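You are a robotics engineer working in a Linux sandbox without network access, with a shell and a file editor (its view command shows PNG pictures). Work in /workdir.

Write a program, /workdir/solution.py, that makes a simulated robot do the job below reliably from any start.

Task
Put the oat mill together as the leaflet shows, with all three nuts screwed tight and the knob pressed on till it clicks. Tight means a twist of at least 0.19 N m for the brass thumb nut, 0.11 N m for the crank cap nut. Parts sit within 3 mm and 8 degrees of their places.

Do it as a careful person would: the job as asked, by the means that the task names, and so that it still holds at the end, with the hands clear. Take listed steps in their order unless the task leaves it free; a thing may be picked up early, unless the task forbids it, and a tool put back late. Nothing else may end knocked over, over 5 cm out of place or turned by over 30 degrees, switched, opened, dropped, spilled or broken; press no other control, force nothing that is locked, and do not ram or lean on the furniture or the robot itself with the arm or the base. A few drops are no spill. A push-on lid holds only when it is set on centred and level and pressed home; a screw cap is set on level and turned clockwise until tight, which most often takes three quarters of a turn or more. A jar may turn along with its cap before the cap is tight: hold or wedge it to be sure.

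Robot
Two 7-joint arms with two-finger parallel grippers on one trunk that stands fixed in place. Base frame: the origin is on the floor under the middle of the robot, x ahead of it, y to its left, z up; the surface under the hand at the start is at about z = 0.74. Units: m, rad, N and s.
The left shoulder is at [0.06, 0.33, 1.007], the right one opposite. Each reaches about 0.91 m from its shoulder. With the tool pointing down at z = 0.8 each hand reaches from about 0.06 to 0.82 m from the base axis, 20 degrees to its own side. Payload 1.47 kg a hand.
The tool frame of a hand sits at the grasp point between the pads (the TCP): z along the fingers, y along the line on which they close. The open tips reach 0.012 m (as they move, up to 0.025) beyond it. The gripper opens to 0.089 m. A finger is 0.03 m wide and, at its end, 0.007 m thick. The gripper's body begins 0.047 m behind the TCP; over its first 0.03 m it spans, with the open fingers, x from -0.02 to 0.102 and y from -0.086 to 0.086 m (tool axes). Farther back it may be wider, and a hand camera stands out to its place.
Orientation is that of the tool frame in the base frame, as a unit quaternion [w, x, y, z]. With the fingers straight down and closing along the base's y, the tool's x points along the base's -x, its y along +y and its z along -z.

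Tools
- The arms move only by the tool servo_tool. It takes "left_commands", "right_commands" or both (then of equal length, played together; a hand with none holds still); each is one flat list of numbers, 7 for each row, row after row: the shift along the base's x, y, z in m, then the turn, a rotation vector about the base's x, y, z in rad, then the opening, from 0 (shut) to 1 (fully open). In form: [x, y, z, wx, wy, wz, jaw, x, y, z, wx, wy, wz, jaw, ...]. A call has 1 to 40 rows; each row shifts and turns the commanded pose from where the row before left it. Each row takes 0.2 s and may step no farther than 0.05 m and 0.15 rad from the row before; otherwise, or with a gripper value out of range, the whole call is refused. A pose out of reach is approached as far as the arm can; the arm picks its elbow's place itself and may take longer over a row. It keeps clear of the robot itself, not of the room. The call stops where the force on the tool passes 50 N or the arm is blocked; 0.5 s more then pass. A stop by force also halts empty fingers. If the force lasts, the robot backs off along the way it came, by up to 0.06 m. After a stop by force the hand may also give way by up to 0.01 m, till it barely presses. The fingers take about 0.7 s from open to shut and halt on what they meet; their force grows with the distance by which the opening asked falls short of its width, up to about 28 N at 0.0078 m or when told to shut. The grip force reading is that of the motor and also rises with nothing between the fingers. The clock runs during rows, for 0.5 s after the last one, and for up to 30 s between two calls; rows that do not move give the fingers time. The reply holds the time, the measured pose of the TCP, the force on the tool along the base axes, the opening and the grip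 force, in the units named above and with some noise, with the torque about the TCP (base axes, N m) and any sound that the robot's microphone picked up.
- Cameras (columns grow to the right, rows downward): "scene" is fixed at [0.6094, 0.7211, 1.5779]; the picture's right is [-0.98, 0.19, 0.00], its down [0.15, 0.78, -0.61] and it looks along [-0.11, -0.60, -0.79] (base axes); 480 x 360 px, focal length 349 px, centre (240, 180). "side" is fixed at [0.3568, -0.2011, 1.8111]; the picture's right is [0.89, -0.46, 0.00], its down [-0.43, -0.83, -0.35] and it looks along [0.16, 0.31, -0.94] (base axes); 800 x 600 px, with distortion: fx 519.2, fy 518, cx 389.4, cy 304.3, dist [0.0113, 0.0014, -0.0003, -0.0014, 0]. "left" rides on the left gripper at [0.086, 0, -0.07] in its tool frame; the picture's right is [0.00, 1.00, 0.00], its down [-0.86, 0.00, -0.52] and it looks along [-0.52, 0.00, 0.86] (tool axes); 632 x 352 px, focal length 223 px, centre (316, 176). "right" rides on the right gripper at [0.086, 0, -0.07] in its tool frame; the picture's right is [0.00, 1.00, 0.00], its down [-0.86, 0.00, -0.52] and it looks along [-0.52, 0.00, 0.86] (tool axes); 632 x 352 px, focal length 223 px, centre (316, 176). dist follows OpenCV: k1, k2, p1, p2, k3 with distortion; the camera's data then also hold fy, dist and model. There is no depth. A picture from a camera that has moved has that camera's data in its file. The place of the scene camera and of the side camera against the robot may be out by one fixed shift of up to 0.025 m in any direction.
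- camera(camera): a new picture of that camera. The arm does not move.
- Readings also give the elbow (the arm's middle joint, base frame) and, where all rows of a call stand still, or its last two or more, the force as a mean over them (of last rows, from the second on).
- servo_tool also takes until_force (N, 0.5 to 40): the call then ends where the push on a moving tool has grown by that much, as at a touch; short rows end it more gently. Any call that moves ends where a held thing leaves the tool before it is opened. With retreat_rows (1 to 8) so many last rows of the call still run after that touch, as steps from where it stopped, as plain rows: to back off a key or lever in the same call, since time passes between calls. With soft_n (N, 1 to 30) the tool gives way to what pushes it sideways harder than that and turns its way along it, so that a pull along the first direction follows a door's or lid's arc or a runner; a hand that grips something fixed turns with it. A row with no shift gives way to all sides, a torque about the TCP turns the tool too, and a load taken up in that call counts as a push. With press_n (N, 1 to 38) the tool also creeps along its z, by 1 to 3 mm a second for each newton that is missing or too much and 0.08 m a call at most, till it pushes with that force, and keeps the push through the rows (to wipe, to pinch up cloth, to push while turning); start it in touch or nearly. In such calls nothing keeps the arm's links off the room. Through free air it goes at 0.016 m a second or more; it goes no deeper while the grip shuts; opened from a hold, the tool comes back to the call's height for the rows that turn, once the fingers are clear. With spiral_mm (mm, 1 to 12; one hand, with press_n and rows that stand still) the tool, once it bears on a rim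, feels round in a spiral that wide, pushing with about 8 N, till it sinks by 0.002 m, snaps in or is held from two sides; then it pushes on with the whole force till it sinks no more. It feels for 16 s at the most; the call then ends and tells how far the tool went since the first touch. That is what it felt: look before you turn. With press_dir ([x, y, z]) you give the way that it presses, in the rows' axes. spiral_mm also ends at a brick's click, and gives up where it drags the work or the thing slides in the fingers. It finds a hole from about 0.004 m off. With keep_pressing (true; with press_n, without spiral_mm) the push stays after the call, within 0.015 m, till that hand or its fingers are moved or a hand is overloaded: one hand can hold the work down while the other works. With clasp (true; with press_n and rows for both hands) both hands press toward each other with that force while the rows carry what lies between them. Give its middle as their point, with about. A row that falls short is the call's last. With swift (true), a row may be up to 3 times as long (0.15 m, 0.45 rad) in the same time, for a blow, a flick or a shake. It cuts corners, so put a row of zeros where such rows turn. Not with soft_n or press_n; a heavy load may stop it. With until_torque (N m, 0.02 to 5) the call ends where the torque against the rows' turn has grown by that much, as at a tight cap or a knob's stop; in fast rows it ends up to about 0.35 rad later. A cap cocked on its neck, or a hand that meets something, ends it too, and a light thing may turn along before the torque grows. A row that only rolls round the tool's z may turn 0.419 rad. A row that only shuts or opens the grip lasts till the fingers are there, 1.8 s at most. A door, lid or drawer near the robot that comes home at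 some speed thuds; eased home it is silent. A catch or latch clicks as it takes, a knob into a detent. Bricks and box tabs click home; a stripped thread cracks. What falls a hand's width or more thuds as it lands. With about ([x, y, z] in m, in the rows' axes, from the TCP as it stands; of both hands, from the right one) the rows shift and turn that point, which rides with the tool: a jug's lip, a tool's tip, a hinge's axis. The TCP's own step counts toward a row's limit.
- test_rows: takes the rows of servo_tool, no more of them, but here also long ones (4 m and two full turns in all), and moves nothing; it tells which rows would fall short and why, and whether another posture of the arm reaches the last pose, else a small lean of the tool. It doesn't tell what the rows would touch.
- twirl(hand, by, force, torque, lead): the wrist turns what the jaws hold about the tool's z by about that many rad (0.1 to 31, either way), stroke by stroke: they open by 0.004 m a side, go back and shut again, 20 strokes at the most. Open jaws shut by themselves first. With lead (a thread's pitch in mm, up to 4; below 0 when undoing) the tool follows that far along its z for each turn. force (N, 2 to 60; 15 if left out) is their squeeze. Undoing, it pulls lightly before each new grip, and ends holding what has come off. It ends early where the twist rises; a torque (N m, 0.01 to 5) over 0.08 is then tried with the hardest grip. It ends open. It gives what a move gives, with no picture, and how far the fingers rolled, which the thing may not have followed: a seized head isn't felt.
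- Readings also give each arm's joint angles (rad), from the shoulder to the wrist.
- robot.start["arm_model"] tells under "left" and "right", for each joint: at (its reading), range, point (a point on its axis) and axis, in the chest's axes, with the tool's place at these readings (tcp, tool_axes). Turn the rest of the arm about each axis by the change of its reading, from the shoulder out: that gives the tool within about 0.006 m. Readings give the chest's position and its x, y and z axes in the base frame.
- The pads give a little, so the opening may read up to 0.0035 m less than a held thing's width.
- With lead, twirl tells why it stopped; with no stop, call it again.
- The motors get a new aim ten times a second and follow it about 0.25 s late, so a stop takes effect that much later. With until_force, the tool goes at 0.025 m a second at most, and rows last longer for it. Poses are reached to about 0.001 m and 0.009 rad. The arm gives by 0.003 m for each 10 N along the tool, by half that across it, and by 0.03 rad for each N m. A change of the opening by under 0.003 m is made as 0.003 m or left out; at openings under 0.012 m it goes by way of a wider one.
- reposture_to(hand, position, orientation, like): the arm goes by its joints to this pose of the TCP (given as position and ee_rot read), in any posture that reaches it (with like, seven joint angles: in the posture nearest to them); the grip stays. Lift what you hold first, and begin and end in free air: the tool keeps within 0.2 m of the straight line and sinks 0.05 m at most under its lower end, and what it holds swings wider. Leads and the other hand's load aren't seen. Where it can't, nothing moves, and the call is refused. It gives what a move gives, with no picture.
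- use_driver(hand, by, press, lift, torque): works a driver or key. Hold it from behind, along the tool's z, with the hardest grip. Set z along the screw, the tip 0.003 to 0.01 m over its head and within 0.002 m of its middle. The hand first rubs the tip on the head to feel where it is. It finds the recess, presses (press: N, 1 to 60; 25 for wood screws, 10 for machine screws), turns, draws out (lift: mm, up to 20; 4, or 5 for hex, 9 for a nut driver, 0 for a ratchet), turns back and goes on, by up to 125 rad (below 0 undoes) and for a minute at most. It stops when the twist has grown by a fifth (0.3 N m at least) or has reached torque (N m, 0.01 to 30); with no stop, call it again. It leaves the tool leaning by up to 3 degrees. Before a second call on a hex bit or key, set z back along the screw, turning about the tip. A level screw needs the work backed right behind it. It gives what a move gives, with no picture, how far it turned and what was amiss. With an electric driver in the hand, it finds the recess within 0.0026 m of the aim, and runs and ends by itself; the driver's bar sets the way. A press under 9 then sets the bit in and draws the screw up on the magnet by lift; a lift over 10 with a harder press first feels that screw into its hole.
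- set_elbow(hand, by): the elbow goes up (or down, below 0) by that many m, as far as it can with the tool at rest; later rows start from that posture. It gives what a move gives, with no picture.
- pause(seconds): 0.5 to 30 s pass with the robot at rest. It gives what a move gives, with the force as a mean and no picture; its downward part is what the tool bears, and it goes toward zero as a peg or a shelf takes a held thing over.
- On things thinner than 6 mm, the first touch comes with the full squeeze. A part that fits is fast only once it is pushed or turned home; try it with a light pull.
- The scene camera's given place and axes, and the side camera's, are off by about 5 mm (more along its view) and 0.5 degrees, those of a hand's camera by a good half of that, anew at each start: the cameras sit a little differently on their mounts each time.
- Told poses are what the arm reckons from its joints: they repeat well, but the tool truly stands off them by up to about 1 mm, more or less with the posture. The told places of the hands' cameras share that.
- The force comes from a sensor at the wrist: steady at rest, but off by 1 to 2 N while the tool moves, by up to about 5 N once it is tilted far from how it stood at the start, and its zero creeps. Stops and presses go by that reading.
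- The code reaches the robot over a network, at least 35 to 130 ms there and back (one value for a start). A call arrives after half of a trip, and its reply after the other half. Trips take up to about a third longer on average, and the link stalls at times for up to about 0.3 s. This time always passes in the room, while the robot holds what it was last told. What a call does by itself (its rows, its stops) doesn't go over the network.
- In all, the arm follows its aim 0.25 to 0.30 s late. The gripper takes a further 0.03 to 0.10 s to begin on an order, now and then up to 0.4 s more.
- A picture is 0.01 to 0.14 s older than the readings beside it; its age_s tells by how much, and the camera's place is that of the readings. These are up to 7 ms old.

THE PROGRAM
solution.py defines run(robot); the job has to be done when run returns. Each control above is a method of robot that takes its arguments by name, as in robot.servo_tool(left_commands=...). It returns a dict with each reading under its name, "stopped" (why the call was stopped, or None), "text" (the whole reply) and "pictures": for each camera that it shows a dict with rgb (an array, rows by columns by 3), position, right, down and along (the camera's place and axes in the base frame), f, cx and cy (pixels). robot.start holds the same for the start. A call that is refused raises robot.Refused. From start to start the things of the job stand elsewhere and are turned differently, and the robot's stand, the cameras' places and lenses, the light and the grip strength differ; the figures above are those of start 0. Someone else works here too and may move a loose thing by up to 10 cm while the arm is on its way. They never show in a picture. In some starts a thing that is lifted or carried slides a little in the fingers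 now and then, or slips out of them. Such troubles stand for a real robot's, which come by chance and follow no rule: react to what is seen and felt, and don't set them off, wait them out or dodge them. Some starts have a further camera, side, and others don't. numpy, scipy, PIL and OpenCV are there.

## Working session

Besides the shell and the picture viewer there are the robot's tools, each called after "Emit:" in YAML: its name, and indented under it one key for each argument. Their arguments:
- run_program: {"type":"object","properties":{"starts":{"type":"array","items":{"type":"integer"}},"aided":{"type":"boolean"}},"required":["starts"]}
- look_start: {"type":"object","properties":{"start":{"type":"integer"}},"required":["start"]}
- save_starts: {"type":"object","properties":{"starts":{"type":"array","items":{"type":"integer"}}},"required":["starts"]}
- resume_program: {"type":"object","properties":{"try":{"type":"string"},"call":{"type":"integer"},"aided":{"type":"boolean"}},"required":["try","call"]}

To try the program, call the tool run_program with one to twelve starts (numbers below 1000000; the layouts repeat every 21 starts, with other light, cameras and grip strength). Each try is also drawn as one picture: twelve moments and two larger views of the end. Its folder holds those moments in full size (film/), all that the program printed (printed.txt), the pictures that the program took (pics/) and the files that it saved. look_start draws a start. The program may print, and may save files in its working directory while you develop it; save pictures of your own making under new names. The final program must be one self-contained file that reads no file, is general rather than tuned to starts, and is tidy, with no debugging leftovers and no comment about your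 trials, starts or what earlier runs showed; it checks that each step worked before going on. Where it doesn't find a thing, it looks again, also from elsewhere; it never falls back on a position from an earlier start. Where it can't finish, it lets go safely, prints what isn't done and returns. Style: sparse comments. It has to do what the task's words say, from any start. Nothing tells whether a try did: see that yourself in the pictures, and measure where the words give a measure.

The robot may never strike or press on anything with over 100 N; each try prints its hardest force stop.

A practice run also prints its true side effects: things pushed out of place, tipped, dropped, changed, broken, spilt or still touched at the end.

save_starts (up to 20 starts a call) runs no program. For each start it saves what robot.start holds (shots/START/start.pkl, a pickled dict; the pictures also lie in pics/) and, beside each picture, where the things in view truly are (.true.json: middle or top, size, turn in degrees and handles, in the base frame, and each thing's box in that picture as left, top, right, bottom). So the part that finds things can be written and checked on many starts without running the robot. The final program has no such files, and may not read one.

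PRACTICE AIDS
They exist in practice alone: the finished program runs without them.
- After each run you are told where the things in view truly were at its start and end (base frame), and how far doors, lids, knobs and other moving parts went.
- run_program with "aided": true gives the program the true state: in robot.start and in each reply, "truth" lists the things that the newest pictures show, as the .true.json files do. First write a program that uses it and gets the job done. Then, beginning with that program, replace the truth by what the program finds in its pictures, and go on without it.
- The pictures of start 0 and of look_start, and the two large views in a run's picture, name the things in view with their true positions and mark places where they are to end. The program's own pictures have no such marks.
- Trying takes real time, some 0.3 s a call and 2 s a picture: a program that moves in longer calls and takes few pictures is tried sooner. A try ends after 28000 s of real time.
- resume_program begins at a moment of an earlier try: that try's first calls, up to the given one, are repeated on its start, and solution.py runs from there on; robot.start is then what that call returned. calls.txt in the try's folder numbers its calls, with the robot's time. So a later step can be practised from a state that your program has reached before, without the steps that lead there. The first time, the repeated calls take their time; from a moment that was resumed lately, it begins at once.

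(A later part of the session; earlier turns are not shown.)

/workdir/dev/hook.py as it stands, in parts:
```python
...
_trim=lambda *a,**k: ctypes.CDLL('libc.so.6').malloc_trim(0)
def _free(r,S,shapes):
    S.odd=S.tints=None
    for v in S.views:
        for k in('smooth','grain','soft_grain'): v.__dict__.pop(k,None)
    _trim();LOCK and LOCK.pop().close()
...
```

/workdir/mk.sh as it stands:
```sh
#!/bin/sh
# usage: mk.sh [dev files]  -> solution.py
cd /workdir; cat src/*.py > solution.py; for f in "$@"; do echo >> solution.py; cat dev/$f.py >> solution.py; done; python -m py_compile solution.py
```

```bash
cd /workdir && sed -i 's/^def _free(r,S,shapes):/def _free(r,S,*a):/' dev/hook.py && ./mk.sh draw hook d1 </dev/null && grep -n "def _free" solution.py; rm -f /tmp/mill*.lock; df -h /workdir | tail -1; free -g | head -2; nproc
```

```text
2343:def _free(r,S,*a):
/dev/vda        252G   11G   71G  13% /
               total        used        free      shared  buff/cache   available
Mem:               3           0           3           0           0           3
2
```

Emit:
run_program:
  starts: [105,107,108,109,110,111,112,113,114,115,116,117]

```text
start 105: the program ran to its end; ended at 1616 s after 795 calls; force stops 0; side effects: none; picture: runs/037_start105/film.png
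truly, at the start (base frame, m): flour cup middle [0.434, 0.244, 0.767], turned 93.0 degrees; flour sieve middle [0.481, 0.445, 0.758], turned 94.0 degrees; spacer post middle [0.393, 0.132, 0.768], turned 20.0 degrees; spacer post middle [0.723, 0.483, 0.768], turned 167.0 degrees; spacer post middle [0.682, 0.35, 0.777], turned -90.0 degrees; spacer post middle [0.729, 0.1, 0.777], turned 131.0 degrees; burr deck middle [0.477, 0.034, 0.759], turned -149.0 degrees; mill axle middle [0.682, -0.075, 0.806], turned -90.0 degrees; cone burr middle [0.723, -0.264, 0.763], turned -174.0 degrees; ring burr middle [0.512, 0.24, 0.76], turned 28.0 degrees; mill hopper middle [0.556, 0.467, 0.767], turned -4.0 degrees; mill bridge middle [0.414, -0.131, 0.752], turned 98.0 degrees; mill crank middle [0.484, -0.219, 0.761], turned -90.0 degrees; brass thumb nut middle [0.482, 0.177, 0.757], turned 74.0 degrees; brass thumb nut middle [0.733, -0.145, 0.757], turned -73.0 degrees; crank cap nut middle [0.592, -0.215, 0.758], turned -90.0 degrees
truly, at the end (base frame, m): flour cup middle [0.633, 0.09, 0.787], turned 50.0 degrees; flour sieve middle [0.635, 0.09, 0.809], turned 173.0 degrees; spacer post middle [0.633, 0.024, 0.797], turned 129.0 degrees; spacer post middle [0.633, 0.156, 0.865], turned 115.0 degrees; spacer post middle [0.632, 0.024, 0.865], turned -70.0 degrees; spacer post middle [0.633, 0.156, 0.797], turned 105.0 degrees; burr deck middle [0.633, 0.09, 0.835], turned 90.0 degrees; mill axle middle [0.633, 0.09, 0.882], turned 31.0 degrees; cone burr middle [0.633, 0.09, 0.854], turned -30.0 degrees; ring burr middle [0.633, 0.09, 0.848], turned 91.0 degrees; mill hopper middle [0.634, 0.09, 0.866], turned -174.0 degrees; mill bridge middle [0.633,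 0.09, 0.899], turned 90.0 degrees; mill crank middle [0.633, 0.052, 0.924], turned -90.0 degrees; brass thumb nut middle [0.633, 0.156, 0.913], turned -101.0 degrees; brass thumb nut middle [0.632, 0.024, 0.913], turned 40.0 degrees; crank cap nut middle [0.632, 0.09, 0.938], turned 82.0 degrees

start 107: the program ran to its end; ended at 744 s after 449 calls; force stops 0; side effects: none; picture: runs/037_start107/film.png
truly, at the start (base frame, m): flour cup middle [0.573, 0.127, 0.767], turned 62.0 degrees; flour sieve middle [0.767, 0.225, 0.754], turned -21.0 degrees; spacer post middle [0.795, 0.333, 0.768], turned 123.0 degrees; spacer post middle [0.634, 0.115, 0.777], turned -147.0 degrees; spacer post middle [0.682, 0.2, 0.777], turned -90.0 degrees; spacer post middle [0.41, 0.063, 0.768], turned -121.0 degrees; burr deck middle [0.525, -0.06, 0.759], turned -90.0 degrees; mill axle middle [0.682, -0.225, 0.806], turned -90.0 degrees; cone burr middle [0.796, -0.36, 0.754], turned -140.0 degrees; ring burr middle [0.452, 0.145, 0.76], turned 157.0 degrees; mill hopper middle [0.617, 0.294, 0.77], turned 30.0 degrees; mill bridge middle [0.453, -0.06, 0.755], turned -90.0 degrees; mill crank middle [0.604, -0.426, 0.757], turned -162.0 degrees; brass thumb nut middle [0.457, -0.222, 0.757], turned 122.0 degrees; brass thumb nut middle [0.743, -0.074, 0.757], turned 77.0 degrees; crank cap nut middle [0.592, -0.365, 0.758], turned -90.0 degrees
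truly, at the end (base frame, m): flour cup middle [0.631, -0.06, 0.787], turned -9.0 degrees; flour sieve middle [0.631, -0.06, 0.809], turned -20.0 degrees; spacer post middle [0.795, 0.333, 0.768], turned 123.0 degrees; spacer post middle [0.614, 0.076, 0.757], turned 155.0 degrees; spacer post middle [0.632, 0.006, 0.797], turned 16.0 degrees; spacer post middle [0.632, -0.126, 0.797], turned -131.0 degrees; burr deck middle [0.633, -0.06, 0.835], turned 90.0 degrees; mill axle middle [0.633, -0.06, 0.882], turned -31.0 degrees; cone burr middle [0.838, -0.407, 0.752], turned -89.0 degrees; ring burr middle [0.452, 0.145, 0.76], turned 157.0 degrees; mill hopper middle [0.617, 0.294, 0.77], turned 30.0 degrees; mill bridge middle [0.453, -0.06, 0.755], turned -90.0 degrees; mill crank middle [0.604, -0.426, 0.757], turned -162.0 degrees; brass thumb nut middle [0.457, -0.222, 0.757], turned 122.0 degrees; brass thumb nut middle [0.743, -0.074, 0.757], turned 77.0 degrees; crank cap nut middle [0.592, -0.365, 0.758], turned -90.0 degrees

start 108: the program ran to its end; ended at 1652 s after 813 calls; force stops 0; side effects: none; picture: runs/037_start108/film.png
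truly, at the start (base frame, m): flour cup middle [0.541, 0.271, 0.767], turned 98.0 degrees; flour sieve middle [0.609, 0.363, 0.758], turned 155.0 degrees; spacer post middle [0.43, 0.107, 0.777], turned 152.0 degrees; spacer post middle [0.406, 0.291, 0.768], turned -147.0 degrees; spacer post middle [0.682, 0.35, 0.777], turned -90.0 degrees; spacer post middle [0.699, 0.436, 0.777], turned -32.0 degrees; burr deck middle [0.478, -0.052, 0.759], turned 119.0 degrees; mill axle middle [0.682, -0.075, 0.806], turned -90.0 degrees; cone burr middle [0.646, -0.225, 0.763], turned -90.0 degrees; ring burr middle [0.76, 0.392, 0.756], turned -66.0 degrees; mill hopper middle [0.654, 0.257, 0.77], turned 88.0 degrees; mill bridge middle [0.414, 0.427, 0.751], turned 94.0 degrees; mill crank middle [0.506, -0.202, 0.761], turned -51.0 degrees; brass thumb nut middle [0.723, -0.225, 0.757], turned 83.0 degrees; brass thumb nut middle [0.743, -0.165, 0.757], turned -59.0 degrees; crank cap nut middle [0.592, -0.215, 0.758], turned -90.0 degrees
truly, at the end (base frame, m): flour cup middle [0.631, 0.09, 0.787], turned -168.0 degrees; flour sieve middle [0.63, 0.09, 0.809], turned 85.0 degrees; spacer post middle [0.632, 0.156, 0.797], turned 42.0 degrees; spacer post middle [0.631, 0.023, 0.865], turned 66.0 degrees; spacer post middle [0.632, 0.156, 0.865], turned 64.0 degrees; spacer post middle [0.632, 0.024, 0.797], turned 92.0 degrees; burr deck middle [0.632, 0.09, 0.835], turned -90.0 degrees; mill axle middle [0.631, 0.09, 0.882], turned 149.0 degrees; cone burr middle [0.632, 0.09, 0.854], turned -32.0 degrees; ring burr middle [0.632, 0.09, 0.848], turned -90.0 degrees; mill hopper middle [0.632, 0.091, 0.866], turned 77.0 degrees; mill bridge middle [0.631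, 0.09, 0.899], turned -90.0 degrees; mill crank middle [0.631, 0.052, 0.924], turned -90.0 degrees; brass thumb nut middle [0.632, 0.024, 0.913], turned -140.0 degrees; brass thumb nut middle [0.632, 0.156, 0.913], turned 20.0 degrees; crank cap nut middle [0.631, 0.09, 0.938], turned -169.0 degrees

start 109: the program ran to its end; ended at 1701 s after 808 calls; force stops 0; side effects: none; picture: runs/037_start109/film.png
truly, at the start (base frame, m): flour cup middle [0.668, 0.445, 0.767], turned -160.0 degrees; flour sieve middle [0.58, 0.3, 0.758], turned 174.0 degrees; spacer post middle [0.646, -0.063, 0.777], turned 141.0 degrees; spacer post middle [0.595, 0.434, 0.777], turned -69.0 degrees; spacer post middle [0.732, 0.35, 0.777], turned -90.0 degrees; spacer post middle [0.529, 0.415, 0.777], turned 132.0 degrees; burr deck middle [0.575, 0.09, 0.759], turned -90.0 degrees; mill axle middle [0.732, -0.075, 0.806], turned -90.0 degrees; cone burr middle [0.578, -0.28, 0.759], turned 147.0 degrees; ring burr middle [0.795, 0.171, 0.76], turned -98.0 degrees; mill hopper middle [0.669, 0.26, 0.77], turned -81.0 degrees; mill bridge middle [0.503, 0.09, 0.755], turned -90.0 degrees; mill crank middle [0.543, -0.087, 0.761], turned -147.0 degrees; brass thumb nut middle [0.506, 0.215, 0.757], turned 65.0 degrees; brass thumb nut middle [0.781, -0.184, 0.757], turned 21.0 degrees; crank cap nut middle [0.642, -0.215, 0.758], turned -90.0 degrees
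truly, at the end (base frame, m): flour cup middle [0.683, 0.091, 0.787], turned 142.0 degrees; flour sieve middle [0.683, 0.091, 0.809], turned -146.0 degrees; spacer post middle [0.682, 0.025, 0.865], turned 63.0 degrees; spacer post middle [0.682, 0.157, 0.865], turned 65.0 degrees; spacer post middle [0.682, 0.157, 0.797], turned 110.0 degrees; spacer post middle [0.682, 0.025, 0.797], turned -118.0 degrees; burr deck middle [0.683, 0.09, 0.835], turned -90.0 degrees; mill axle middle [0.682, 0.09, 0.882], turned -91.0 degrees; cone burr middle [0.683, 0.09, 0.854], turned -91.0 degrees; ring burr middle [0.683, 0.091, 0.848], turned -90.0 degrees; mill hopper middle [0.683, 0.092, 0.866], turned -12.0 degrees; mill bridge middle [0.682, 0.09, 0.899], turned 90.0 degrees; mill crank middle [0.682, 0.052, 0.924], turned -91.0 degrees; brass thumb nut middle [0.682, 0.157, 0.913], turned 143.0 degrees; brass thumb nut middle [0.682, 0.025, 0.913], turned 49.0 degrees; crank cap nut middle [0.682, 0.089, 0.938], turned -173.0 degrees

start 110: the program ran to its end; ended at 866 s after 596 calls; force stops 0; side effects: none; picture: runs/037_start110/film.png
truly, at the start (base frame, m): flour cup middle [0.493, 0.388, 0.767], turned -16.0 degrees; flour sieve middle [0.589, 0.396, 0.758], turned -174.0 degrees; spacer post middle [0.761, 0.346, 0.777], turned -160.0 degrees; spacer post middle [0.727, 0.49, 0.768], turned 59.0 degrees; spacer post middle [0.732, 0.3, 0.777], turned -90.0 degrees; spacer post middle [0.566, 0.266, 0.777], turned -48.0 degrees; burr deck middle [0.575, 0.04, 0.759], turned -90.0 degrees; mill axle middle [0.732, -0.125, 0.806], turned -90.0 degrees; cone burr middle [0.608, -0.367, 0.754], turned -110.0 degrees; ring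 burr middle [0.656, 0.283, 0.76], turned 123.0 degrees; mill hopper middle [0.568, 0.188, 0.77], turned 80.0 degrees; mill bridge middle [0.503, 0.04, 0.755], turned -90.0 degrees; mill crank middle [0.571, -0.125, 0.761], turned -90.0 degrees; brass thumb nut middle [0.729, -0.317, 0.757], turned -121.0 degrees; brass thumb nut middle [0.436, -0.001, 0.748], turned 39.0 degrees; crank cap nut middle [0.642, -0.265, 0.758], turned -90.0 degrees
truly, at the end (base frame, m): flour cup middle [0.682, 0.039, 0.787], turned 131.0 degrees; flour sieve middle [0.683, 0.039, 0.809], turned -123.0 degrees; spacer post middle [0.761, 0.346, 0.777], turned -160.0 degrees; spacer post middle [0.683, -0.026, 0.797], turned -22.0 degrees; spacer post middle [0.732, 0.3, 0.777], turned -90.0 degrees; spacer post middle [0.682, 0.105, 0.797], turned -135.0 degrees; burr deck middle [0.683, 0.04, 0.835], turned -90.0 degrees; mill axle middle [0.683, 0.04, 0.882], turned -150.0 degrees; cone burr middle [0.608, -0.367, 0.754], turned -110.0 degrees; ring burr middle [0.656, 0.283, 0.76], turned 123.0 degrees; mill hopper middle [0.568, 0.188, 0.77], turned 80.0 degrees; mill bridge middle [0.503, 0.04, 0.755], turned -90.0 degrees; mill crank middle [0.571, -0.125, 0.761], turned -90.0 degrees; brass thumb nut middle [0.729, -0.317, 0.757], turned -121.0 degrees; brass thumb nut middle [0.436, -0.001, 0.748], turned 39.0 degrees; crank cap nut middle [0.642, -0.265, 0.758], turned -90.0 degrees

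start 111: the program ran to its end; ended at 1959 s after 961 calls; force stops 0; side effects: none; picture: runs/037_start111/film.png
truly, at the start (base frame, m): flour cup middle [0.306, 0.205, 0.767], turned 119.0 degrees; flour sieve middle [0.362, 0.405, 0.757], turned -31.0 degrees; spacer post middle [0.513, 0.228, 0.777], turned -57.0 degrees; spacer post middle [0.397, 0.31, 0.777], turned 180.0 degrees; spacer post middle [0.532, 0.3, 0.777], turned -90.0 degrees; spacer post middle [0.625, 0.133, 0.752], turned 69.0 degrees; burr deck middle [0.375, 0.04, 0.759], turned -90.0 degrees; mill axle middle [0.532, -0.125, 0.806], turned -90.0 degrees; cone burr middle [0.347, -0.27, 0.763], turned -61.0 degrees; ring burr middle [0.74, 0.354, 0.751], turned -178.0 degrees; mill hopper middle [0.449, 0.178, 0.77], turned -5.0 degrees; mill bridge middle [0.269, 0.018, 0.753], turned -80.0 degrees; mill crank middle [0.294, -0.17, 0.761], turned -65.0 degrees; brass thumb nut middle [0.557, -0.334, 0.753], turned 1.0 degrees; brass thumb nut middle [0.359, -0.123, 0.757], turned 63.0 degrees; crank cap nut middle [0.442, -0.265, 0.758], turned -90.0 degrees
truly, at the end (base frame, m): flour cup middle [0.482, 0.039, 0.787], turned -115.0 degrees; flour sieve middle [0.481, 0.039, 0.809], turned 92.0 degrees; spacer post middle [0.482, 0.106, 0.865], turned -65.0 degrees; spacer post middle [0.482, -0.026, 0.797], turned -61.0 degrees; spacer post middle [0.482, 0.106, 0.797], turned -132.0 degrees; spacer post middle [0.482, -0.026, 0.865], turned -8.0 degrees; burr deck middle [0.482, 0.039, 0.835], turned 90.0 degrees; mill axle middle [0.482, 0.039, 0.882], turned -30.0 degrees; cone burr middle [0.482, 0.039, 0.854], turned -36.0 degrees; ring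 burr middle [0.482, 0.039, 0.848], turned -90.0 degrees; mill hopper middle [0.482, 0.038, 0.866], turned 40.0 degrees; mill bridge middle [0.482, 0.039, 0.899], turned 90.0 degrees; mill crank middle [0.482, 0.002, 0.924], turned -90.0 degrees; brass thumb nut middle [0.482, -0.026, 0.913], turned -170.0 degrees; brass thumb nut middle [0.482, 0.106, 0.913], turned 141.0 degrees; crank cap nut middle [0.482, 0.039, 0.938], turned 160.0 degrees

start 112: the program ran to its end; ended at 3443 s after 1781 calls; force stops 0; side effects: none; picture: runs/037_start112/film.png
truly, at the start (base frame, m): flour cup middle [0.497, 0.344, 0.767], turned 57.0 degrees; flour sieve middle [0.598, 0.469, 0.754], turned -154.0 degrees; spacer post middle [0.773, 0.498, 0.768], turned -155.0 degrees; spacer post middle [0.494, 0.491, 0.768], turned 83.0 degrees; spacer post middle [0.682, 0.35, 0.777], turned -90.0 degrees; spacer post middle [0.526, 0.251, 0.777], turned 150.0 degrees; burr deck middle [0.521, -0.052, 0.759], turned -96.0 degrees; mill axle middle [0.682, -0.075, 0.806], turned -90.0 degrees; cone burr middle [0.545, -0.228, 0.763], turned -33.0 degrees; ring burr middle [0.606, 0.301, 0.76], turned 154.0 degrees; mill hopper middle [0.825, 0.38, 0.761], turned 64.0 degrees; mill bridge middle [0.432, -0.123, 0.755], turned -103.0 degrees; mill crank middle [0.423, 0.076, 0.755], turned 130.0 degrees; brass thumb nut middle [0.728, -0.257, 0.757], turned 26.0 degrees; brass thumb nut middle [0.57, -0.319, 0.748], turned 48.0 degrees; crank cap nut middle [0.592, -0.215, 0.758], turned -90.0 degrees
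truly, at the end (base frame, m): flour cup middle [0.632, 0.09, 0.787], turned 21.0 degrees; flour sieve middle [0.633, 0.091, 0.809], turned 73.0 degrees; spacer post middle [0.632, 0.024, 0.865], turned 150.0 degrees; spacer post middle [0.633, 0.156, 0.865], turned 112.0 degrees; spacer post middle [0.632, 0.024, 0.797], turned -133.0 degrees; spacer post middle [0.633, 0.156, 0.797], turned 67.0 degrees; burr deck middle [0.632, 0.089, 0.835], turned 90.0 degrees; mill axle middle [0.632, 0.089, 0.882], turned -131.0 degrees; cone burr middle [0.632, 0.09, 0.854], turned 53.0 degrees; ring burr middle [0.632, 0.09, 0.848], turned -90.0 degrees; mill hopper middle [0.632, 0.09, 0.866], turned 23.0 degrees; mill bridge middle [0.632, 0.09, 0.899], turned 90.0 degrees; mill crank middle [0.645, 0.054, 0.924], turned -71.0 degrees; brass thumb nut middle [0.632, 0.024, 0.913], turned 19.0 degrees; brass thumb nut middle [0.632, 0.156, 0.913], turned -4.0 degrees; crank cap nut middle [0.512, 0.085, 0.758], turned -65.0 degrees

start 113: the program ran to its end; ended at 2444 s after 1362 calls; force stops 0; side effects: none; picture: runs/037_start113/film.png
truly, at the start (base frame, m): flour cup middle [0.411, 0.132, 0.764], turned -176.0 degrees; flour sieve middle [0.544, 0.407, 0.756], turned 45.0 degrees; spacer post middle [0.552, -0.083, 0.777], turned 173.0 degrees; spacer post middle [0.433, 0.38, 0.777], turned 6.0 degrees; spacer post middle [0.682, 0.3, 0.777], turned -90.0 degrees; spacer post middle [0.404, 0.293, 0.768], turned -55.0 degrees; burr deck middle [0.525, 0.04, 0.759], turned -90.0 degrees; mill axle middle [0.682, -0.125, 0.806], turned -90.0 degrees; cone burr middle [0.724, -0.067, 0.763], turned 135.0 degrees; ring burr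 middle [0.732, 0.108, 0.76], turned 45.0 degrees; mill hopper middle [0.489, 0.287, 0.77], turned -32.0 degrees; mill bridge middle [0.434, -0.035, 0.755], turned -90.0 degrees; mill crank middle [0.447, -0.247, 0.767], turned 58.0 degrees; brass thumb nut middle [0.588, -0.389, 0.748], turned 31.0 degrees; brass thumb nut middle [0.409, -0.164, 0.748], turned -79.0 degrees; crank cap nut middle [0.592, -0.265, 0.758], turned -90.0 degrees
truly, at the end (base frame, m): flour cup middle [0.633, 0.04, 0.787], turned 164.0 degrees; flour sieve middle [0.634, 0.039, 0.809], turned -175.0 degrees; spacer post middle [0.633, 0.106, 0.797], turned -107.0 degrees; spacer post middle [0.633, 0.106, 0.865], turned 146.0 degrees; spacer post middle [0.633, -0.026, 0.797], turned -146.0 degrees; spacer post middle [0.633, -0.026, 0.865], turned 17.0 degrees; burr deck middle [0.633, 0.04, 0.835], turned 90.0 degrees; mill axle middle [0.633, 0.04, 0.882], turned 30.0 degrees; cone burr middle [0.633, 0.04, 0.854], turned 150.0 degrees; ring burr middle [0.633, 0.039, 0.848], turned 90.0 degrees; mill hopper middle [0.633, 0.039, 0.866], turned -43.0 degrees; mill bridge middle [0.633, 0.04, 0.899], turned 90.0 degrees; mill crank middle [0.633, 0.003, 0.924], turned -90.0 degrees; brass thumb nut middle [0.633, 0.106, 0.913], turned -170.0 degrees; brass thumb nut middle [0.633, -0.026, 0.913], turned -139.0 degrees; crank cap nut middle [0.633, 0.04, 0.938], turned -132.0 degrees

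start 114: the program ran to its end; ended at 1563 s after 747 calls; force stops 0; side effects: none; picture: runs/037_start114/film.png
truly, at the start (base frame, m): flour cup middle [0.397, 0.178, 0.767], turned -6.0 degrees; flour sieve middle [0.703, 0.361, 0.755], turned -134.0 degrees; spacer post middle [0.71, 0.236, 0.768], turned -13.0 degrees; spacer post middle [0.677, 0.071, 0.777], turned -77.0 degrees; spacer post middle [0.632, 0.25, 0.777], turned -90.0 degrees; spacer post middle [0.431, 0.302, 0.777], turned 47.0 degrees; burr deck middle [0.475, -0.01, 0.759], turned -90.0 degrees; mill axle middle [0.632, -0.175, 0.806], turned -90.0 degrees; cone burr middle [0.631, -0.367, 0.763], turned 145.0 degrees; ring burr middle [0.548, 0.36, 0.757], turned -120.0 degrees; mill hopper middle [0.511, 0.178, 0.77], turned -2.0 degrees; mill bridge middle [0.378, -0.032, 0.755], turned 115.0 degrees; mill crank middle [0.405, -0.178, 0.761], turned 89.0 degrees; brass thumb nut middle [0.35, -0.217, 0.748], turned -83.0 degrees; brass thumb nut middle [0.68, -0.183, 0.757], turned -116.0 degrees; crank cap nut middle [0.542, -0.315, 0.758], turned -90.0 degrees
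truly, at the end (base frame, m): flour cup middle [0.582, -0.011, 0.787], turned -153.0 degrees; flour sieve middle [0.583, -0.011, 0.809], turned -146.0 degrees; spacer post middle [0.582, 0.055, 0.865], turned 23.0 degrees; spacer post middle [0.582, -0.077, 0.797], turned 43.0 degrees; spacer post middle [0.582, 0.056, 0.797], turned 14.0 degrees; spacer post middle [0.582, -0.077, 0.865], turned 112.0 degrees; burr deck middle [0.582, -0.01, 0.835], turned 90.0 degrees; mill axle middle [0.582, -0.011, 0.882], turned -30.0 degrees; cone burr middle [0.582, -0.011, 0.854], turned 150.0 degrees; ring burr middle [0.582, -0.011, 0.848], turned 90.0 degrees; mill hopper middle [0.583, -0.012, 0.866], turned -127.0 degrees; mill bridge middle [0.582, -0.01, 0.899], turned -90.0 degrees; mill crank middle [0.582, -0.048, 0.924], turned -90.0 degrees; brass thumb nut middle [0.582, -0.076, 0.913], turned -4.0 degrees; brass thumb nut middle [0.582, 0.056, 0.913], turned -37.0 degrees; crank cap nut middle [0.582, -0.011, 0.938], turned 106.0 degrees

start 115: the program ran to its end; ended at 1549 s after 726 calls; force stops 0; side effects: none; picture: runs/037_start115/film.png
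truly, at the start (base frame, m): flour cup middle [0.464, 0.083, 0.767], turned -134.0 degrees; flour sieve middle [0.558, 0.222, 0.758], turned 115.0 degrees; spacer post middle [0.742, -0.169, 0.777], turned -151.0 degrees; spacer post middle [0.73, 0.149, 0.777], turned -27.0 degrees; spacer post middle [0.682, 0.2, 0.777], turned -90.0 degrees; spacer post middle [0.637, 0.116, 0.777], turned -44.0 degrees; burr deck middle [0.428, -0.311, 0.759], turned 81.0 degrees; mill axle middle [0.682, -0.225, 0.806], turned -90.0 degrees; cone burr middle [0.53, -0.35, 0.763], turned -76.0 degrees; ring burr middle [0.48, 0.274, 0.76], turned 173.0 degrees; mill hopper middle [0.704, 0.274, 0.77], turned -114.0 degrees; mill bridge middle [0.43, -0.048, 0.755], turned 114.0 degrees; mill crank middle [0.727, -0.443, 0.756], turned 75.0 degrees; brass thumb nut middle [0.546, -0.49, 0.748], turned 26.0 degrees; brass thumb nut middle [0.547, -0.199, 0.757], turned 102.0 degrees; crank cap nut middle [0.592, -0.365, 0.758], turned -90.0 degrees
truly, at the end (base frame, m): flour cup middle [0.633, -0.06, 0.787], turned -169.0 degrees; flour sieve middle [0.633, -0.06, 0.809], turned -177.0 degrees; spacer post middle [0.632, -0.126, 0.865], turned -99.0 degrees; spacer post middle [0.632, 0.006, 0.865], turned 154.0 degrees; spacer post middle [0.632, 0.006, 0.797], turned -165.0 degrees; spacer post middle [0.632, -0.126, 0.797], turned 46.0 degrees; burr deck middle [0.632, -0.06, 0.835], turned -90.0 degrees; mill axle middle [0.632, -0.061, 0.882], turned -31.0 degrees; cone burr middle [0.632, -0.06, 0.854], turned 89.0 degrees; ring burr middle [0.633, -0.06, 0.848], turned -90.0 degrees; mill hopper middle [0.634, -0.059, 0.866], turned -123.0 degrees; mill bridge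 middle [0.632, -0.06, 0.899], turned -90.0 degrees; mill crank middle [0.632, -0.098, 0.924], turned -91.0 degrees; brass thumb nut middle [0.632, -0.126, 0.913], turned 103.0 degrees; brass thumb nut middle [0.632, 0.006, 0.913], turned -77.0 degrees; crank cap nut middle [0.632, -0.061, 0.938], turned 57.0 degrees

start 116: the program ran to its end; ended at 1673 s after 805 calls; force stops 0; side effects: none; picture: runs/037_start116/film.png
truly, at the start (base frame, m): flour cup middle [0.688, 0.256, 0.767], turned 79.0 degrees; flour sieve middle [0.444, 0.346, 0.758], turned 110.0 degrees; spacer post middle [0.574, 0.434, 0.748], turned 168.0 degrees; spacer post middle [0.615, 0.433, 0.768], turned 140.0 degrees; spacer post middle [0.632, 0.3, 0.777], turned -90.0 degrees; spacer post middle [0.586, 0.372, 0.777], turned 94.0 degrees; burr deck middle [0.475, 0.04, 0.759], turned -90.0 degrees; mill axle middle [0.632, -0.125, 0.806], turned -90.0 degrees; cone burr middle [0.415, -0.265, 0.763], turned -4.0 degrees; ring burr middle [0.61, 0.213, 0.76], turned -76.0 degrees; mill hopper middle [0.711, 0.358, 0.767], turned 14.0 degrees; mill bridge middle [0.403, 0.04, 0.755], turned -90.0 degrees; mill crank middle [0.527, -0.371, 0.752], turned 88.0 degrees; brass thumb nut middle [0.645, -0.265, 0.757], turned -13.0 degrees; brass thumb nut middle [0.382, -0.203, 0.757], turned -179.0 degrees; crank cap nut middle [0.542, -0.265, 0.758], turned -90.0 degrees
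truly, at the end (base frame, m): flour cup middle [0.581, 0.04, 0.787], turned -126.0 degrees; flour sieve middle [0.58, 0.039, 0.809], turned 51.0 degrees; spacer post middle [0.582, -0.027, 0.865], turned -97.0 degrees; spacer post middle [0.581, -0.027, 0.797], turned -97.0 degrees; spacer post middle [0.582, 0.105, 0.865], turned 180.0 degrees; spacer post middle [0.581, 0.105, 0.797], turned -72.0 degrees; burr deck middle [0.582, 0.04, 0.835], turned -90.0 degrees; mill axle middle [0.582, 0.04, 0.882], turned -31.0 degrees; cone burr middle [0.582, 0.04, 0.854], turned 89.0 degrees; ring burr middle [0.582, 0.04, 0.848], turned 91.0 degrees; mill hopper middle [0.582, 0.04, 0.866], turned 83.0 degrees; mill bridge middle [0.582, 0.04, 0.899], turned -90.0 degrees; mill crank middle [0.582, 0.002, 0.924], turned -91.0 degrees; brass thumb nut middle [0.582, 0.106, 0.913], turned 172.0 degrees; brass thumb nut middle [0.582, -0.026, 0.913], turned -178.0 degrees; crank cap nut middle [0.582, 0.039, 0.938], turned 57.0 degrees

start 117: the program ran to its end; ended at 1585 s after 795 calls; force stops 0; side effects: none; picture: runs/037_start117/film.png
truly, at the start (base frame, m): flour cup middle [0.348, 0.155, 0.767], turned 113.0 degrees; flour sieve middle [0.365, 0.282, 0.758], turned -124.0 degrees; spacer post middle [0.512, 0.325, 0.777], turned 78.0 degrees; spacer post middle [0.684, 0.354, 0.768], turned 83.0 degrees; spacer post middle [0.582, 0.25, 0.777], turned -90.0 degrees; spacer post middle [0.425, 0.105, 0.777], turned 75.0 degrees; burr deck middle [0.425, -0.01, 0.759], turned -90.0 degrees; mill axle middle [0.582, -0.175, 0.806], turned -90.0 degrees; cone burr middle [0.381, -0.168, 0.763], turned -114.0 degrees; ring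 burr middle [0.421, 0.363, 0.757], turned -177.0 degrees; mill hopper middle [0.617, 0.155, 0.77], turned 8.0 degrees; mill bridge middle [0.313, -0.046, 0.752], turned -79.0 degrees; mill crank middle [0.361, -0.261, 0.769], turned 50.0 degrees; brass thumb nut middle [0.531, -0.165, 0.757], turned 37.0 degrees; brass thumb nut middle [0.637, 0.017, 0.757], turned 50.0 degrees; crank cap nut middle [0.492, -0.315, 0.758], turned -90.0 degrees
truly, at the end (base frame, m): flour cup middle [0.532, -0.011, 0.787], turned -100.0 degrees; flour sieve middle [0.532, -0.012, 0.809], turned -12.0 degrees; spacer post middle [0.532, -0.076, 0.797], turned -1.0 degrees; spacer post middle [0.532, -0.076, 0.865], turned -87.0 degrees; spacer post middle [0.532, 0.056, 0.865], turned -21.0 degrees; spacer post middle [0.532, 0.056, 0.797], turned -104.0 degrees; burr deck middle [0.533, -0.009, 0.835], turned 90.0 degrees; mill axle middle [0.532, -0.01, 0.882], turned -30.0 degrees; cone burr middle [0.533, -0.01, 0.854], turned 27.0 degrees; ring burr middle [0.533, -0.01, 0.848], turned 90.0 degrees; mill hopper middle [0.533, -0.011, 0.866], turned 68.0 degrees; mill bridge middle [0.532, -0.01, 0.899], turned 90.0 degrees; mill crank middle [0.532, -0.048, 0.924], turned -90.0 degrees; brass thumb nut middle [0.532, 0.056, 0.913], turned 169.0 degrees; brass thumb nut middle [0.532, -0.076, 0.913], turned 30.0 degrees; crank cap nut middle [0.532, -0.011, 0.938], turned 111.0 degrees
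```

```bash
cd /workdir; dev/sm 037 2>&1 | cut -c1-700
```

```text
105(0): found-knob_1.12/85° p2#176x3 p4#241x3 p6#313x1 p7#355x1 p8#398x4 p9#434x4 p10#471x3 p11#517x1 p12#548x4 p13#600x2 [16#793 The mill is assembled.] cpu117
107(2): found-knob_1.26/85° found-crank_1.01/19° slid1:0.60/0.77 [3#199 spacer post slipped out of fingers.] found-spacer_post_1.08/90° found-spacer_post_1.13/0° p4#284x4 [6#344 cone burr slipped out of fingers.] found-cone_burr_1.34/99° found-cone_burr_1.35/100° [6#387 cone burr cannot be taken as it lies.] found-cone_burr_1.33/101° [6#399 cone burr cannot be taken as it lies.] found-cone_burr_1.33/100° [6#411 cone burr cannot be taken as it lies.] found-cone_burr_1.32/100° [6#423 cone burr cannot be taken as it lies.] found-cone_burr_1.32/100° [6#435 cone burr cannot be taken as it lies.] found-cone_burr_1.33/100° [6#447 Stopped: cone burr cannot be taken as it lies] cpu236
108(3): found-bridge_1.09/31° found-knob_1.09/84° via11#451 p13#572x1 via14#591 found-crank_1.14/14° [16#812 The mill is assembled.] cpu173
109(4): found-cone_burr_1.32/30° found-knob_1.15/84° found-burr_deck_1.14/0° [4#259 fingers missed burr deck.] p6#353x2 via7#362 p11#541x3 [16#806 The mill is assembled.] cpu176
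110(5): found-knob_1.04/85° slid4:0.68/0.78 p4#243x1 p5#280x6 [5#295 axle does not go in.] onmill p5#332x6 [5#348 axle does not go in.] onmill p5#384x6 [5#399 axle does not go in.] onmill p5#433x6 [5#448 axle does not go in.] onmill p5#482x6 [5#497 axle does not go in.] onmill p5#531x6 [5#546 axle does not go in.] onmill p5#580x6 [5#595 Stopped: axle does not go in] cpu101
111(6): found-knob_1.19/84° found-flour_sieve_1.27/22° found-spacer_post_0.81/81° found-thumb_nut_1.00/88° found-ring_burr_1.15/0° p2#266x2 found-ring_burr_1.17/0° [7#424 ring burr has been moved.] p12#627x3 found-knob_1.00/85° p16#927x1 [16#959 The mill is assembled.] cpu281
112(7): found-crank_1.29/89° found-knob_1.14/85° found-knob_1.16/85° [4#254 knob has been moved.] found-knob_1.17/85° [4#275 knob has been moved.] found-knob_1.17/85° [4#296 knob has been moved.] found-knob_1.16/85° [4#318 knob has been moved.] slid5:0.58/0.68 slid6:0.51/0.61 p6#405x6 [6#420 cone burr does not go in.] onmill [7#445 ring burr slipped out of fingers.] found-ring_burr_1.13/2° found-spacer_post_0.90/0° p9#566x2 [12#652 thumb nut slipped out of fingers.] found-thumb_nut_1.28/175° via13#720 [13#740 thumb nut slipped out of fingers.] found-thumb_nut_1.28/175° via13#755 found-thumb_nut_1.09/91° via13#802 slid13:0.52/0.70 found-thumb_nut_1.05/89° p13#874x2 via14#895 slid14:0.60/0.76 
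113(8): found-knob_1.19/86° found-flour_sieve_1.28/20° p4#257x3 via7#332 p7#383x40 [7#464 ring burr does not go in.] p7#514x40 [7#595 ring burr does not go in.] p7#644x40 [7#725 ring burr does not go in.] p7#774x40 [7#855 ring burr does not go in.] found-ring_burr_1.15/1° [7#896 ring burr has been moved.] p8#960x3 p9#993x3 p10#1029x3 p11#1070x2 found-crank_1.19/14° [13#1141 crank has been moved.] [16#1361 The mill is assembled.] cpu197
114(9): found-knob_1.19/85° p3#219x3 p4#258x1 p11#483x3 p13#559x3 [16#745 The mill is assembled.] cpu127
115(10): found-knob_1.18/85° found-flour_sieve_1.32/0° [16#724 The mill is assembled.] cpu128
116(11): found-knob_1.07/85° found-spacer_post_0.82/90° found-burr_deck_1.11/0° [4#254 fingers missed burr deck.] p4#279x3 slid4:0.67/0.76 p4#288x4 p9#465x2 [16#804 The mill is assembled.] cpu200
117(12): found-knob_1.18/85° p3#218x3 slid7:0.64/0.74 p9#415x3 p11#485x4 p12#528x2 p13#575x3 p14#626x9 [16#794 The mill is assembled.] cpu125
```

```bash
cd /workdir && dev/lg 037 110 262 335 200; echo; grep -n "SLID\|load\|sunk\|ON MILL" runs/037_start110/log.txt | sed -n 1,70p | cut -c1-160 | tail -45
```

```text
 #263 404s r servo 3 [0. 0. 0.] -> [ 730.7 -127.9 841.2] F [-1.1 0.4 0.2] w7.9
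 fit28 fit_load axle v[79] [-12.7 0.0 91.2 yaw -149.6 lean 169.8@0] moved [-0. 0. 0.] [ 0. -0.1 0. ] ag 0.48
 #265 406s r servo 7 [ 0. 0. 30.] -> [ 730.8 -128.6 870.9] F [ 0.1 0.2 -0.6] w7.9
 load [-12.7 0.0 91.2 yaw -149.6 lean 169.8@-0] v80 ag 0.47/0.72
 #267 409s r servo 7 [-19.1 -5.8 175. ] -> [ 711.7 -134.5 1045.3] F [-0.1 0.3 -0.6] w7.9
 #268 410s r servo 1 [0. 0. 2.4] -> [ 711.9 -134.2 1048.2] F [ 0.1 0.2 -0.7] w7.9
 #269 412s r repos -> [ 637.6 61.3 1048.7] F [ 0.1 0. -0.5] w7.9
 #270 414s r servo 5 [ 24.8 16.8 -100. ] -> [662.1 77.7 948. ] F [ 0.1 0.1 -0.3] w7.9
 #272 416s r servo 5 [ 16.5 -88.8 75. ] -> [ 678.7 -11.7 1023. ] F [ 0.3 0.3 -0.5] w7.9
 load [-12.7 0.1 91.2 yaw -149.6 lean 169.8@-0] v82 ag 0.53/0.72
 fit29 fit base v[81, 82] [681.5 40.3 746.7 yaw -89.9 lean 0.0@1] moved [-0.4 2. -1.3] [-0. 0. 0.] ag 0.72
 #274 417s r servo 1 [ 0. 0. 17.] -> [ 678.2 -11.4 1039.8] F [ 0. 0.3 -0.8] w7.9
 #275 419s r servo 7 [ -0.4 52. -100. ] -> [678. 41.1 940. ] F [ 0.2 0.3 -0.6] w7.9
 #276 421s r servo 3 [0. 0. 0.] -> [678.1 41. 939.8] F [ 0.1 0.3 -0.6] w7.9
 sunk axle 99.8 for 100 off [0. 0.]
 load [-12.6 0.1 91.2 yaw -149.6 lean 169.8@-0] v83 ag 0.48/0.72
 fit30 locate burr deck v[81, 82, 83] [682.3 39.6 824.1 yaw 90.0 lean 0.0@-96] moved [ 0.5 -1.2 -0. ] [ 0. -0. 0.] ag 0.58
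 #278 422s r servo 2 [ 0.4 -1.2 -0.2] -> [678.8 40.1 939.4] F [ 0.4 0.2 -0.6] w7.9
 #279 426s r servo 16 [ 0. 0. -20.4] uf4.8} -> [678.6 39.7 919.4] F [ 0.3 0. -0.4] w7.9 M [-0.01 0.05 0.01]
 sunk axle 79.4 for 79.0 off [ 0.1 -0.2]
 sunk axle 79.4 for 84.0 off [0. 0.]
 #280 427s r servo 9 [ 0. 0. -9.4] uf4.8} -> [678.6 39.7 919.4] F [0. 0.1 0.5] w7.9 M [-0.03 0.05 0.01] row 4 (right hand): touch"}
 load [-12.6 0.1 91.2 yaw -149.6 lean 169.8@-0] v84 ag 0.46/0.72
 PROBING z78.4 [0. 0. 0.] push [] next [ 0. -0.8 -0. ]
 #282 428s r servo 2 [ 0.1 -1.1 2. ] uf10} -> [678.9 38.9 921.5] F [ 0.2 0.6 -0.7] w7.9 M [0.04 0.09 0.02]
 #283 430s r servo 7 [ 0. 0. -5.1] uf4.8} -> [679. 38.7 919.2] F [-0.4 -0.2 3.6] w7.9 M [0. 0.03 0.01] row 6 (right hand): touch"}
 PROBING z78.2 [ 0.2 -0.6 0. ] push [] next [-0.8 -0.3 -0. ]
 #284 431s r servo 2 [-1.1 0.5 2. ] uf10} -> [677.5 39.5 921.3] F [ 0.3 0. -0.7] w7.9 M [-0.02 0.01 0.01]
 #285 433s r servo 7 [ 0. 0. -4.9] uf4.8} -> [677.9 39.1 918.9] F [ 0.1 -0.3 3.5] w7.9 M [-0.04 0.06 0.02]
 PROBING z77.9 [-0.5 -0.2 0. ] push [] next [-0.3 0.8 -0. ]
 #286 434s r servo 3 [0.5 1.2 4.6] uf10} -> [677.8 40.7 920.6] F [ 0.3 0. -0.9] w7.9 M [-0.03 0.03 0.01]
 #287 436s r servo 6 [ 0. 0. -4.2] uf4.8} -> [677.9 40.5 919.1] F [-0.2 -0.2 2.4] w7.9 M [-0.08 0.11 0. ]
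 PROBING z78.1 [-0.7 1. 0.1] push [] next [ 0.6 0.8 -0. ]
 #288 438s r servo 3 [ 1.3 -0.2 4.4] uf10} -> [679.4 40.1 921.1] F [-1.1 -0.2 -0.8] w7.9 M [-0.03 0.09 0.01]
 #289 439s r servo 6 [ 0. 0. -4.7] uf4.8} -> [679.4 40. 919.1] F [-1.1 -0.4 3.2] w7.9 M [-0.04 0.11 0.01]
 PROBING z78.1 [0.8 0.7 0. ] push [] next [-1.4 0.3 -0. ]
 #290 441s r servo 3 [-2.1 -0.3 4.7] uf10} -> [677.7 40.3 920.7] F [ 0.4 -0.1 -0.6] w7.9 M [0.01 0.05 0.02]
 #291 442s r servo 6 [ 0. 0. -4.3] uf4.8} -> [677.8 40.2 919. ] F [-0.2 -0.3 2.2] w7.9 M [-0.02 0.09 0.02]
 PROBING z78.0 [-0.8 0.9 0. ] push [] next [-0.8 -1.1 -0. ]
 #292 444s r servo 3 [ 0.1 -1.9 4.2] uf10} -> [677.7 38.7 920.8] F [ 0.1 1.2 -0.9] w7.9 M [0.04 0.07 0.01]
 #293 446s r servo 6 [ 0. 0. -4.4] uf4.8} -> [677.9 38.8 919.3] F [-0.4 0.1 3.4] w7.9 M [-0.04 0.15 0.02]
 #294 448s r servo 3 [0. 0. 0.] -> [677.8 38.7 919.3] F [0.4 0.2 0. ] w16.8
 #295 449s r servo 5 [ 0. 0. 30.] -> [677.6 38.7 946.8] F [ 0.3 0.2 -0.3] w16.8
PRINT Trying again: the axle does not go in.
STEP 5 axle call 295

211:  load [-17.2 0.0 54.3 yaw -11.5 lean 150.0@-0] v61 ag 0.70/0.67
216:  load [-17.2 0.0 54.2 yaw -11.3 lean 150.0@-0] v63 ag 0.68/0.67
221:  sunk spacer post 180.5 for 180 off [0. 0.]
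222:  load [-17.2 0.1 54.3 yaw -10.9 lean 150.0@-0] v64 ag 0.61/0.67
226:  sunk spacer post 153.8 for 153.5 off [-0.  -0.3]
228:  sunk spacer post 29.1 for 28.0 off [0.3 0.1]
230:  sunk spacer post 20.4 for 14.0 off [ 0.  -0.1]
247:  fit23 fit_load burr deck v[68] [-27.8 0.0 22.3 yaw -0.1 lean 179.8@4] moved [ 0.2  0.  -0.5] [ 0.  -0.3 -0.1] ag 0.53
249:  load [-27.8 0.0 22.3 yaw -0.1 lean 179.8@3] v69 ag 0.74/0.78
253:  SLID burr deck 6 [-27.3 0.0 25.8 yaw -0.0 lean 175.9@-180] v71 ag 0.68/0.78
258:  sunk burr deck 180.0 for 180 off [0. 0.]
259:  load [-27.3 0.0 25.8 yaw -0.0 lean 175.9@-180] v72 ag 0.69/0.78
263:  load [-27.3 -0.0 25.7 yaw -0.0 lean 175.9@-180] v73 ag 0.68/0.78
267:  load [-27.3 -0.0 25.7 yaw 0.0 lean 175.9@-180] v74 ag 0.67/0.78
268:  sunk burr deck 154.3 for 153.5 off [0.3 0.8]
270:  sunk burr deck 84.3 for 84.0 off [-0.2 -0.7]
272:  load [-27.3 -0.0 25.7 yaw 0.0 lean 176.0@-180] v75 ag 0.56/0.78
273:  sunk burr deck 77.0 for 70.0 off [ 0.2 -0. ]
291:  fit28 fit_load axle v[79] [-12.7 0.0 91.2 yaw -149.6 lean 169.8@0] moved [-0.  0.  0.] [ 0.  -0.1  0. ] ag 0.48
293:  load [-12.7 0.0 91.2 yaw -149.6 lean 169.8@-0] v80 ag 0.47/0.72
299:  load [-12.7 0.1 91.2 yaw -149.6 lean 169.8@-0] v82 ag 0.53/0.72
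304:  sunk axle 99.8 for 100 off [0. 0.]
305:  load [-12.6 0.1 91.2 yaw -149.6 lean 169.8@-0] v83 ag 0.48/0.72
309:  sunk axle 79.4 for 79.0 off [ 0.1 -0.2]
310:  sunk axle 79.4 for 84.0 off [0. 0.]
312:  load [-12.6 0.1 91.2 yaw -149.6 lean 169.8@-0] v84 ag 0.46/0.72
344:ON MILL False
354:  fit34 fit_load axle v[93] [-5.3 0.1 91.5 yaw 90.0 lean 174.9@0] moved [-0.1  0.1 -0. ] [ 0. -0. -0.] ag 0.35
356:  load [-5.2 0.1 91.5 yaw 90.0 lean 174.9@-0] v94 ag 0.54/0.71
361:  load [-5.3 0.0 91.5 yaw 90.0 lean 174.9@0] v96 ag 0.50/0.71
366:  sunk axle 99.3 for 100 off [0. 0.]
367:  load [-5.2 0.0 91.5 yaw 90.0 lean 175.0@0] v97 ag 0.58/0.71
371:  sunk axle 79.2 for 79.0 off [0.4 0.1]
372:  sunk axle 79.2 for 84.0 off [0. 0.]
374:  load [-5.1 0.0 91.5 yaw 90.0 lean 175.1@0] v98 ag 0.55/0.71
406:ON MILL False
416:  fit40 fit_load axle v[107] [-4.9 -0.0 91.3 yaw 30.1 lean 175.1@0] moved [0.1 0.  0.1] [0. 0. 0.] ag 0.38
418:  load [-4.8 -0.0 91.3 yaw 30.1 lean 175.1@0] v108 ag 0.59/0.74
423:  load [-4.9 -0.1 91.3 yaw 30.1 lean 175.1@0] v110 ag 0.51/0.74
428:  sunk axle 99.6 for 100 off [0. 0.]
429:  load [-4.8 -0.0 91.3 yaw 30.1 lean 175.1@0] v111 ag 0.52/0.74
433:  sunk axle 79.5 for 79.0 off [-0.3  0.1]
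434:  sunk axle 79.5 for 84.0 off [0. 0.]
436:  load [-4.8 0.0 91.4 yaw 30.1 lean 175.1@0] v112 ag 0.61/0.74
467:ON MILL False
```

```bash
cd /workdir && dev/sm 037 112 2>&1 | cut -c680-2000
```

```text
895 slid14:0.60/0.76 found-crank_1.30/13° p14#962x17 p15#1049x40 [15#1130 cap nut does not go in.] [15#1344 crank is nowhere to be seen.] [14#1446 crank is nowhere to be seen.] [14#1499 crank is nowhere to be seen.] [14#1553 cran
```

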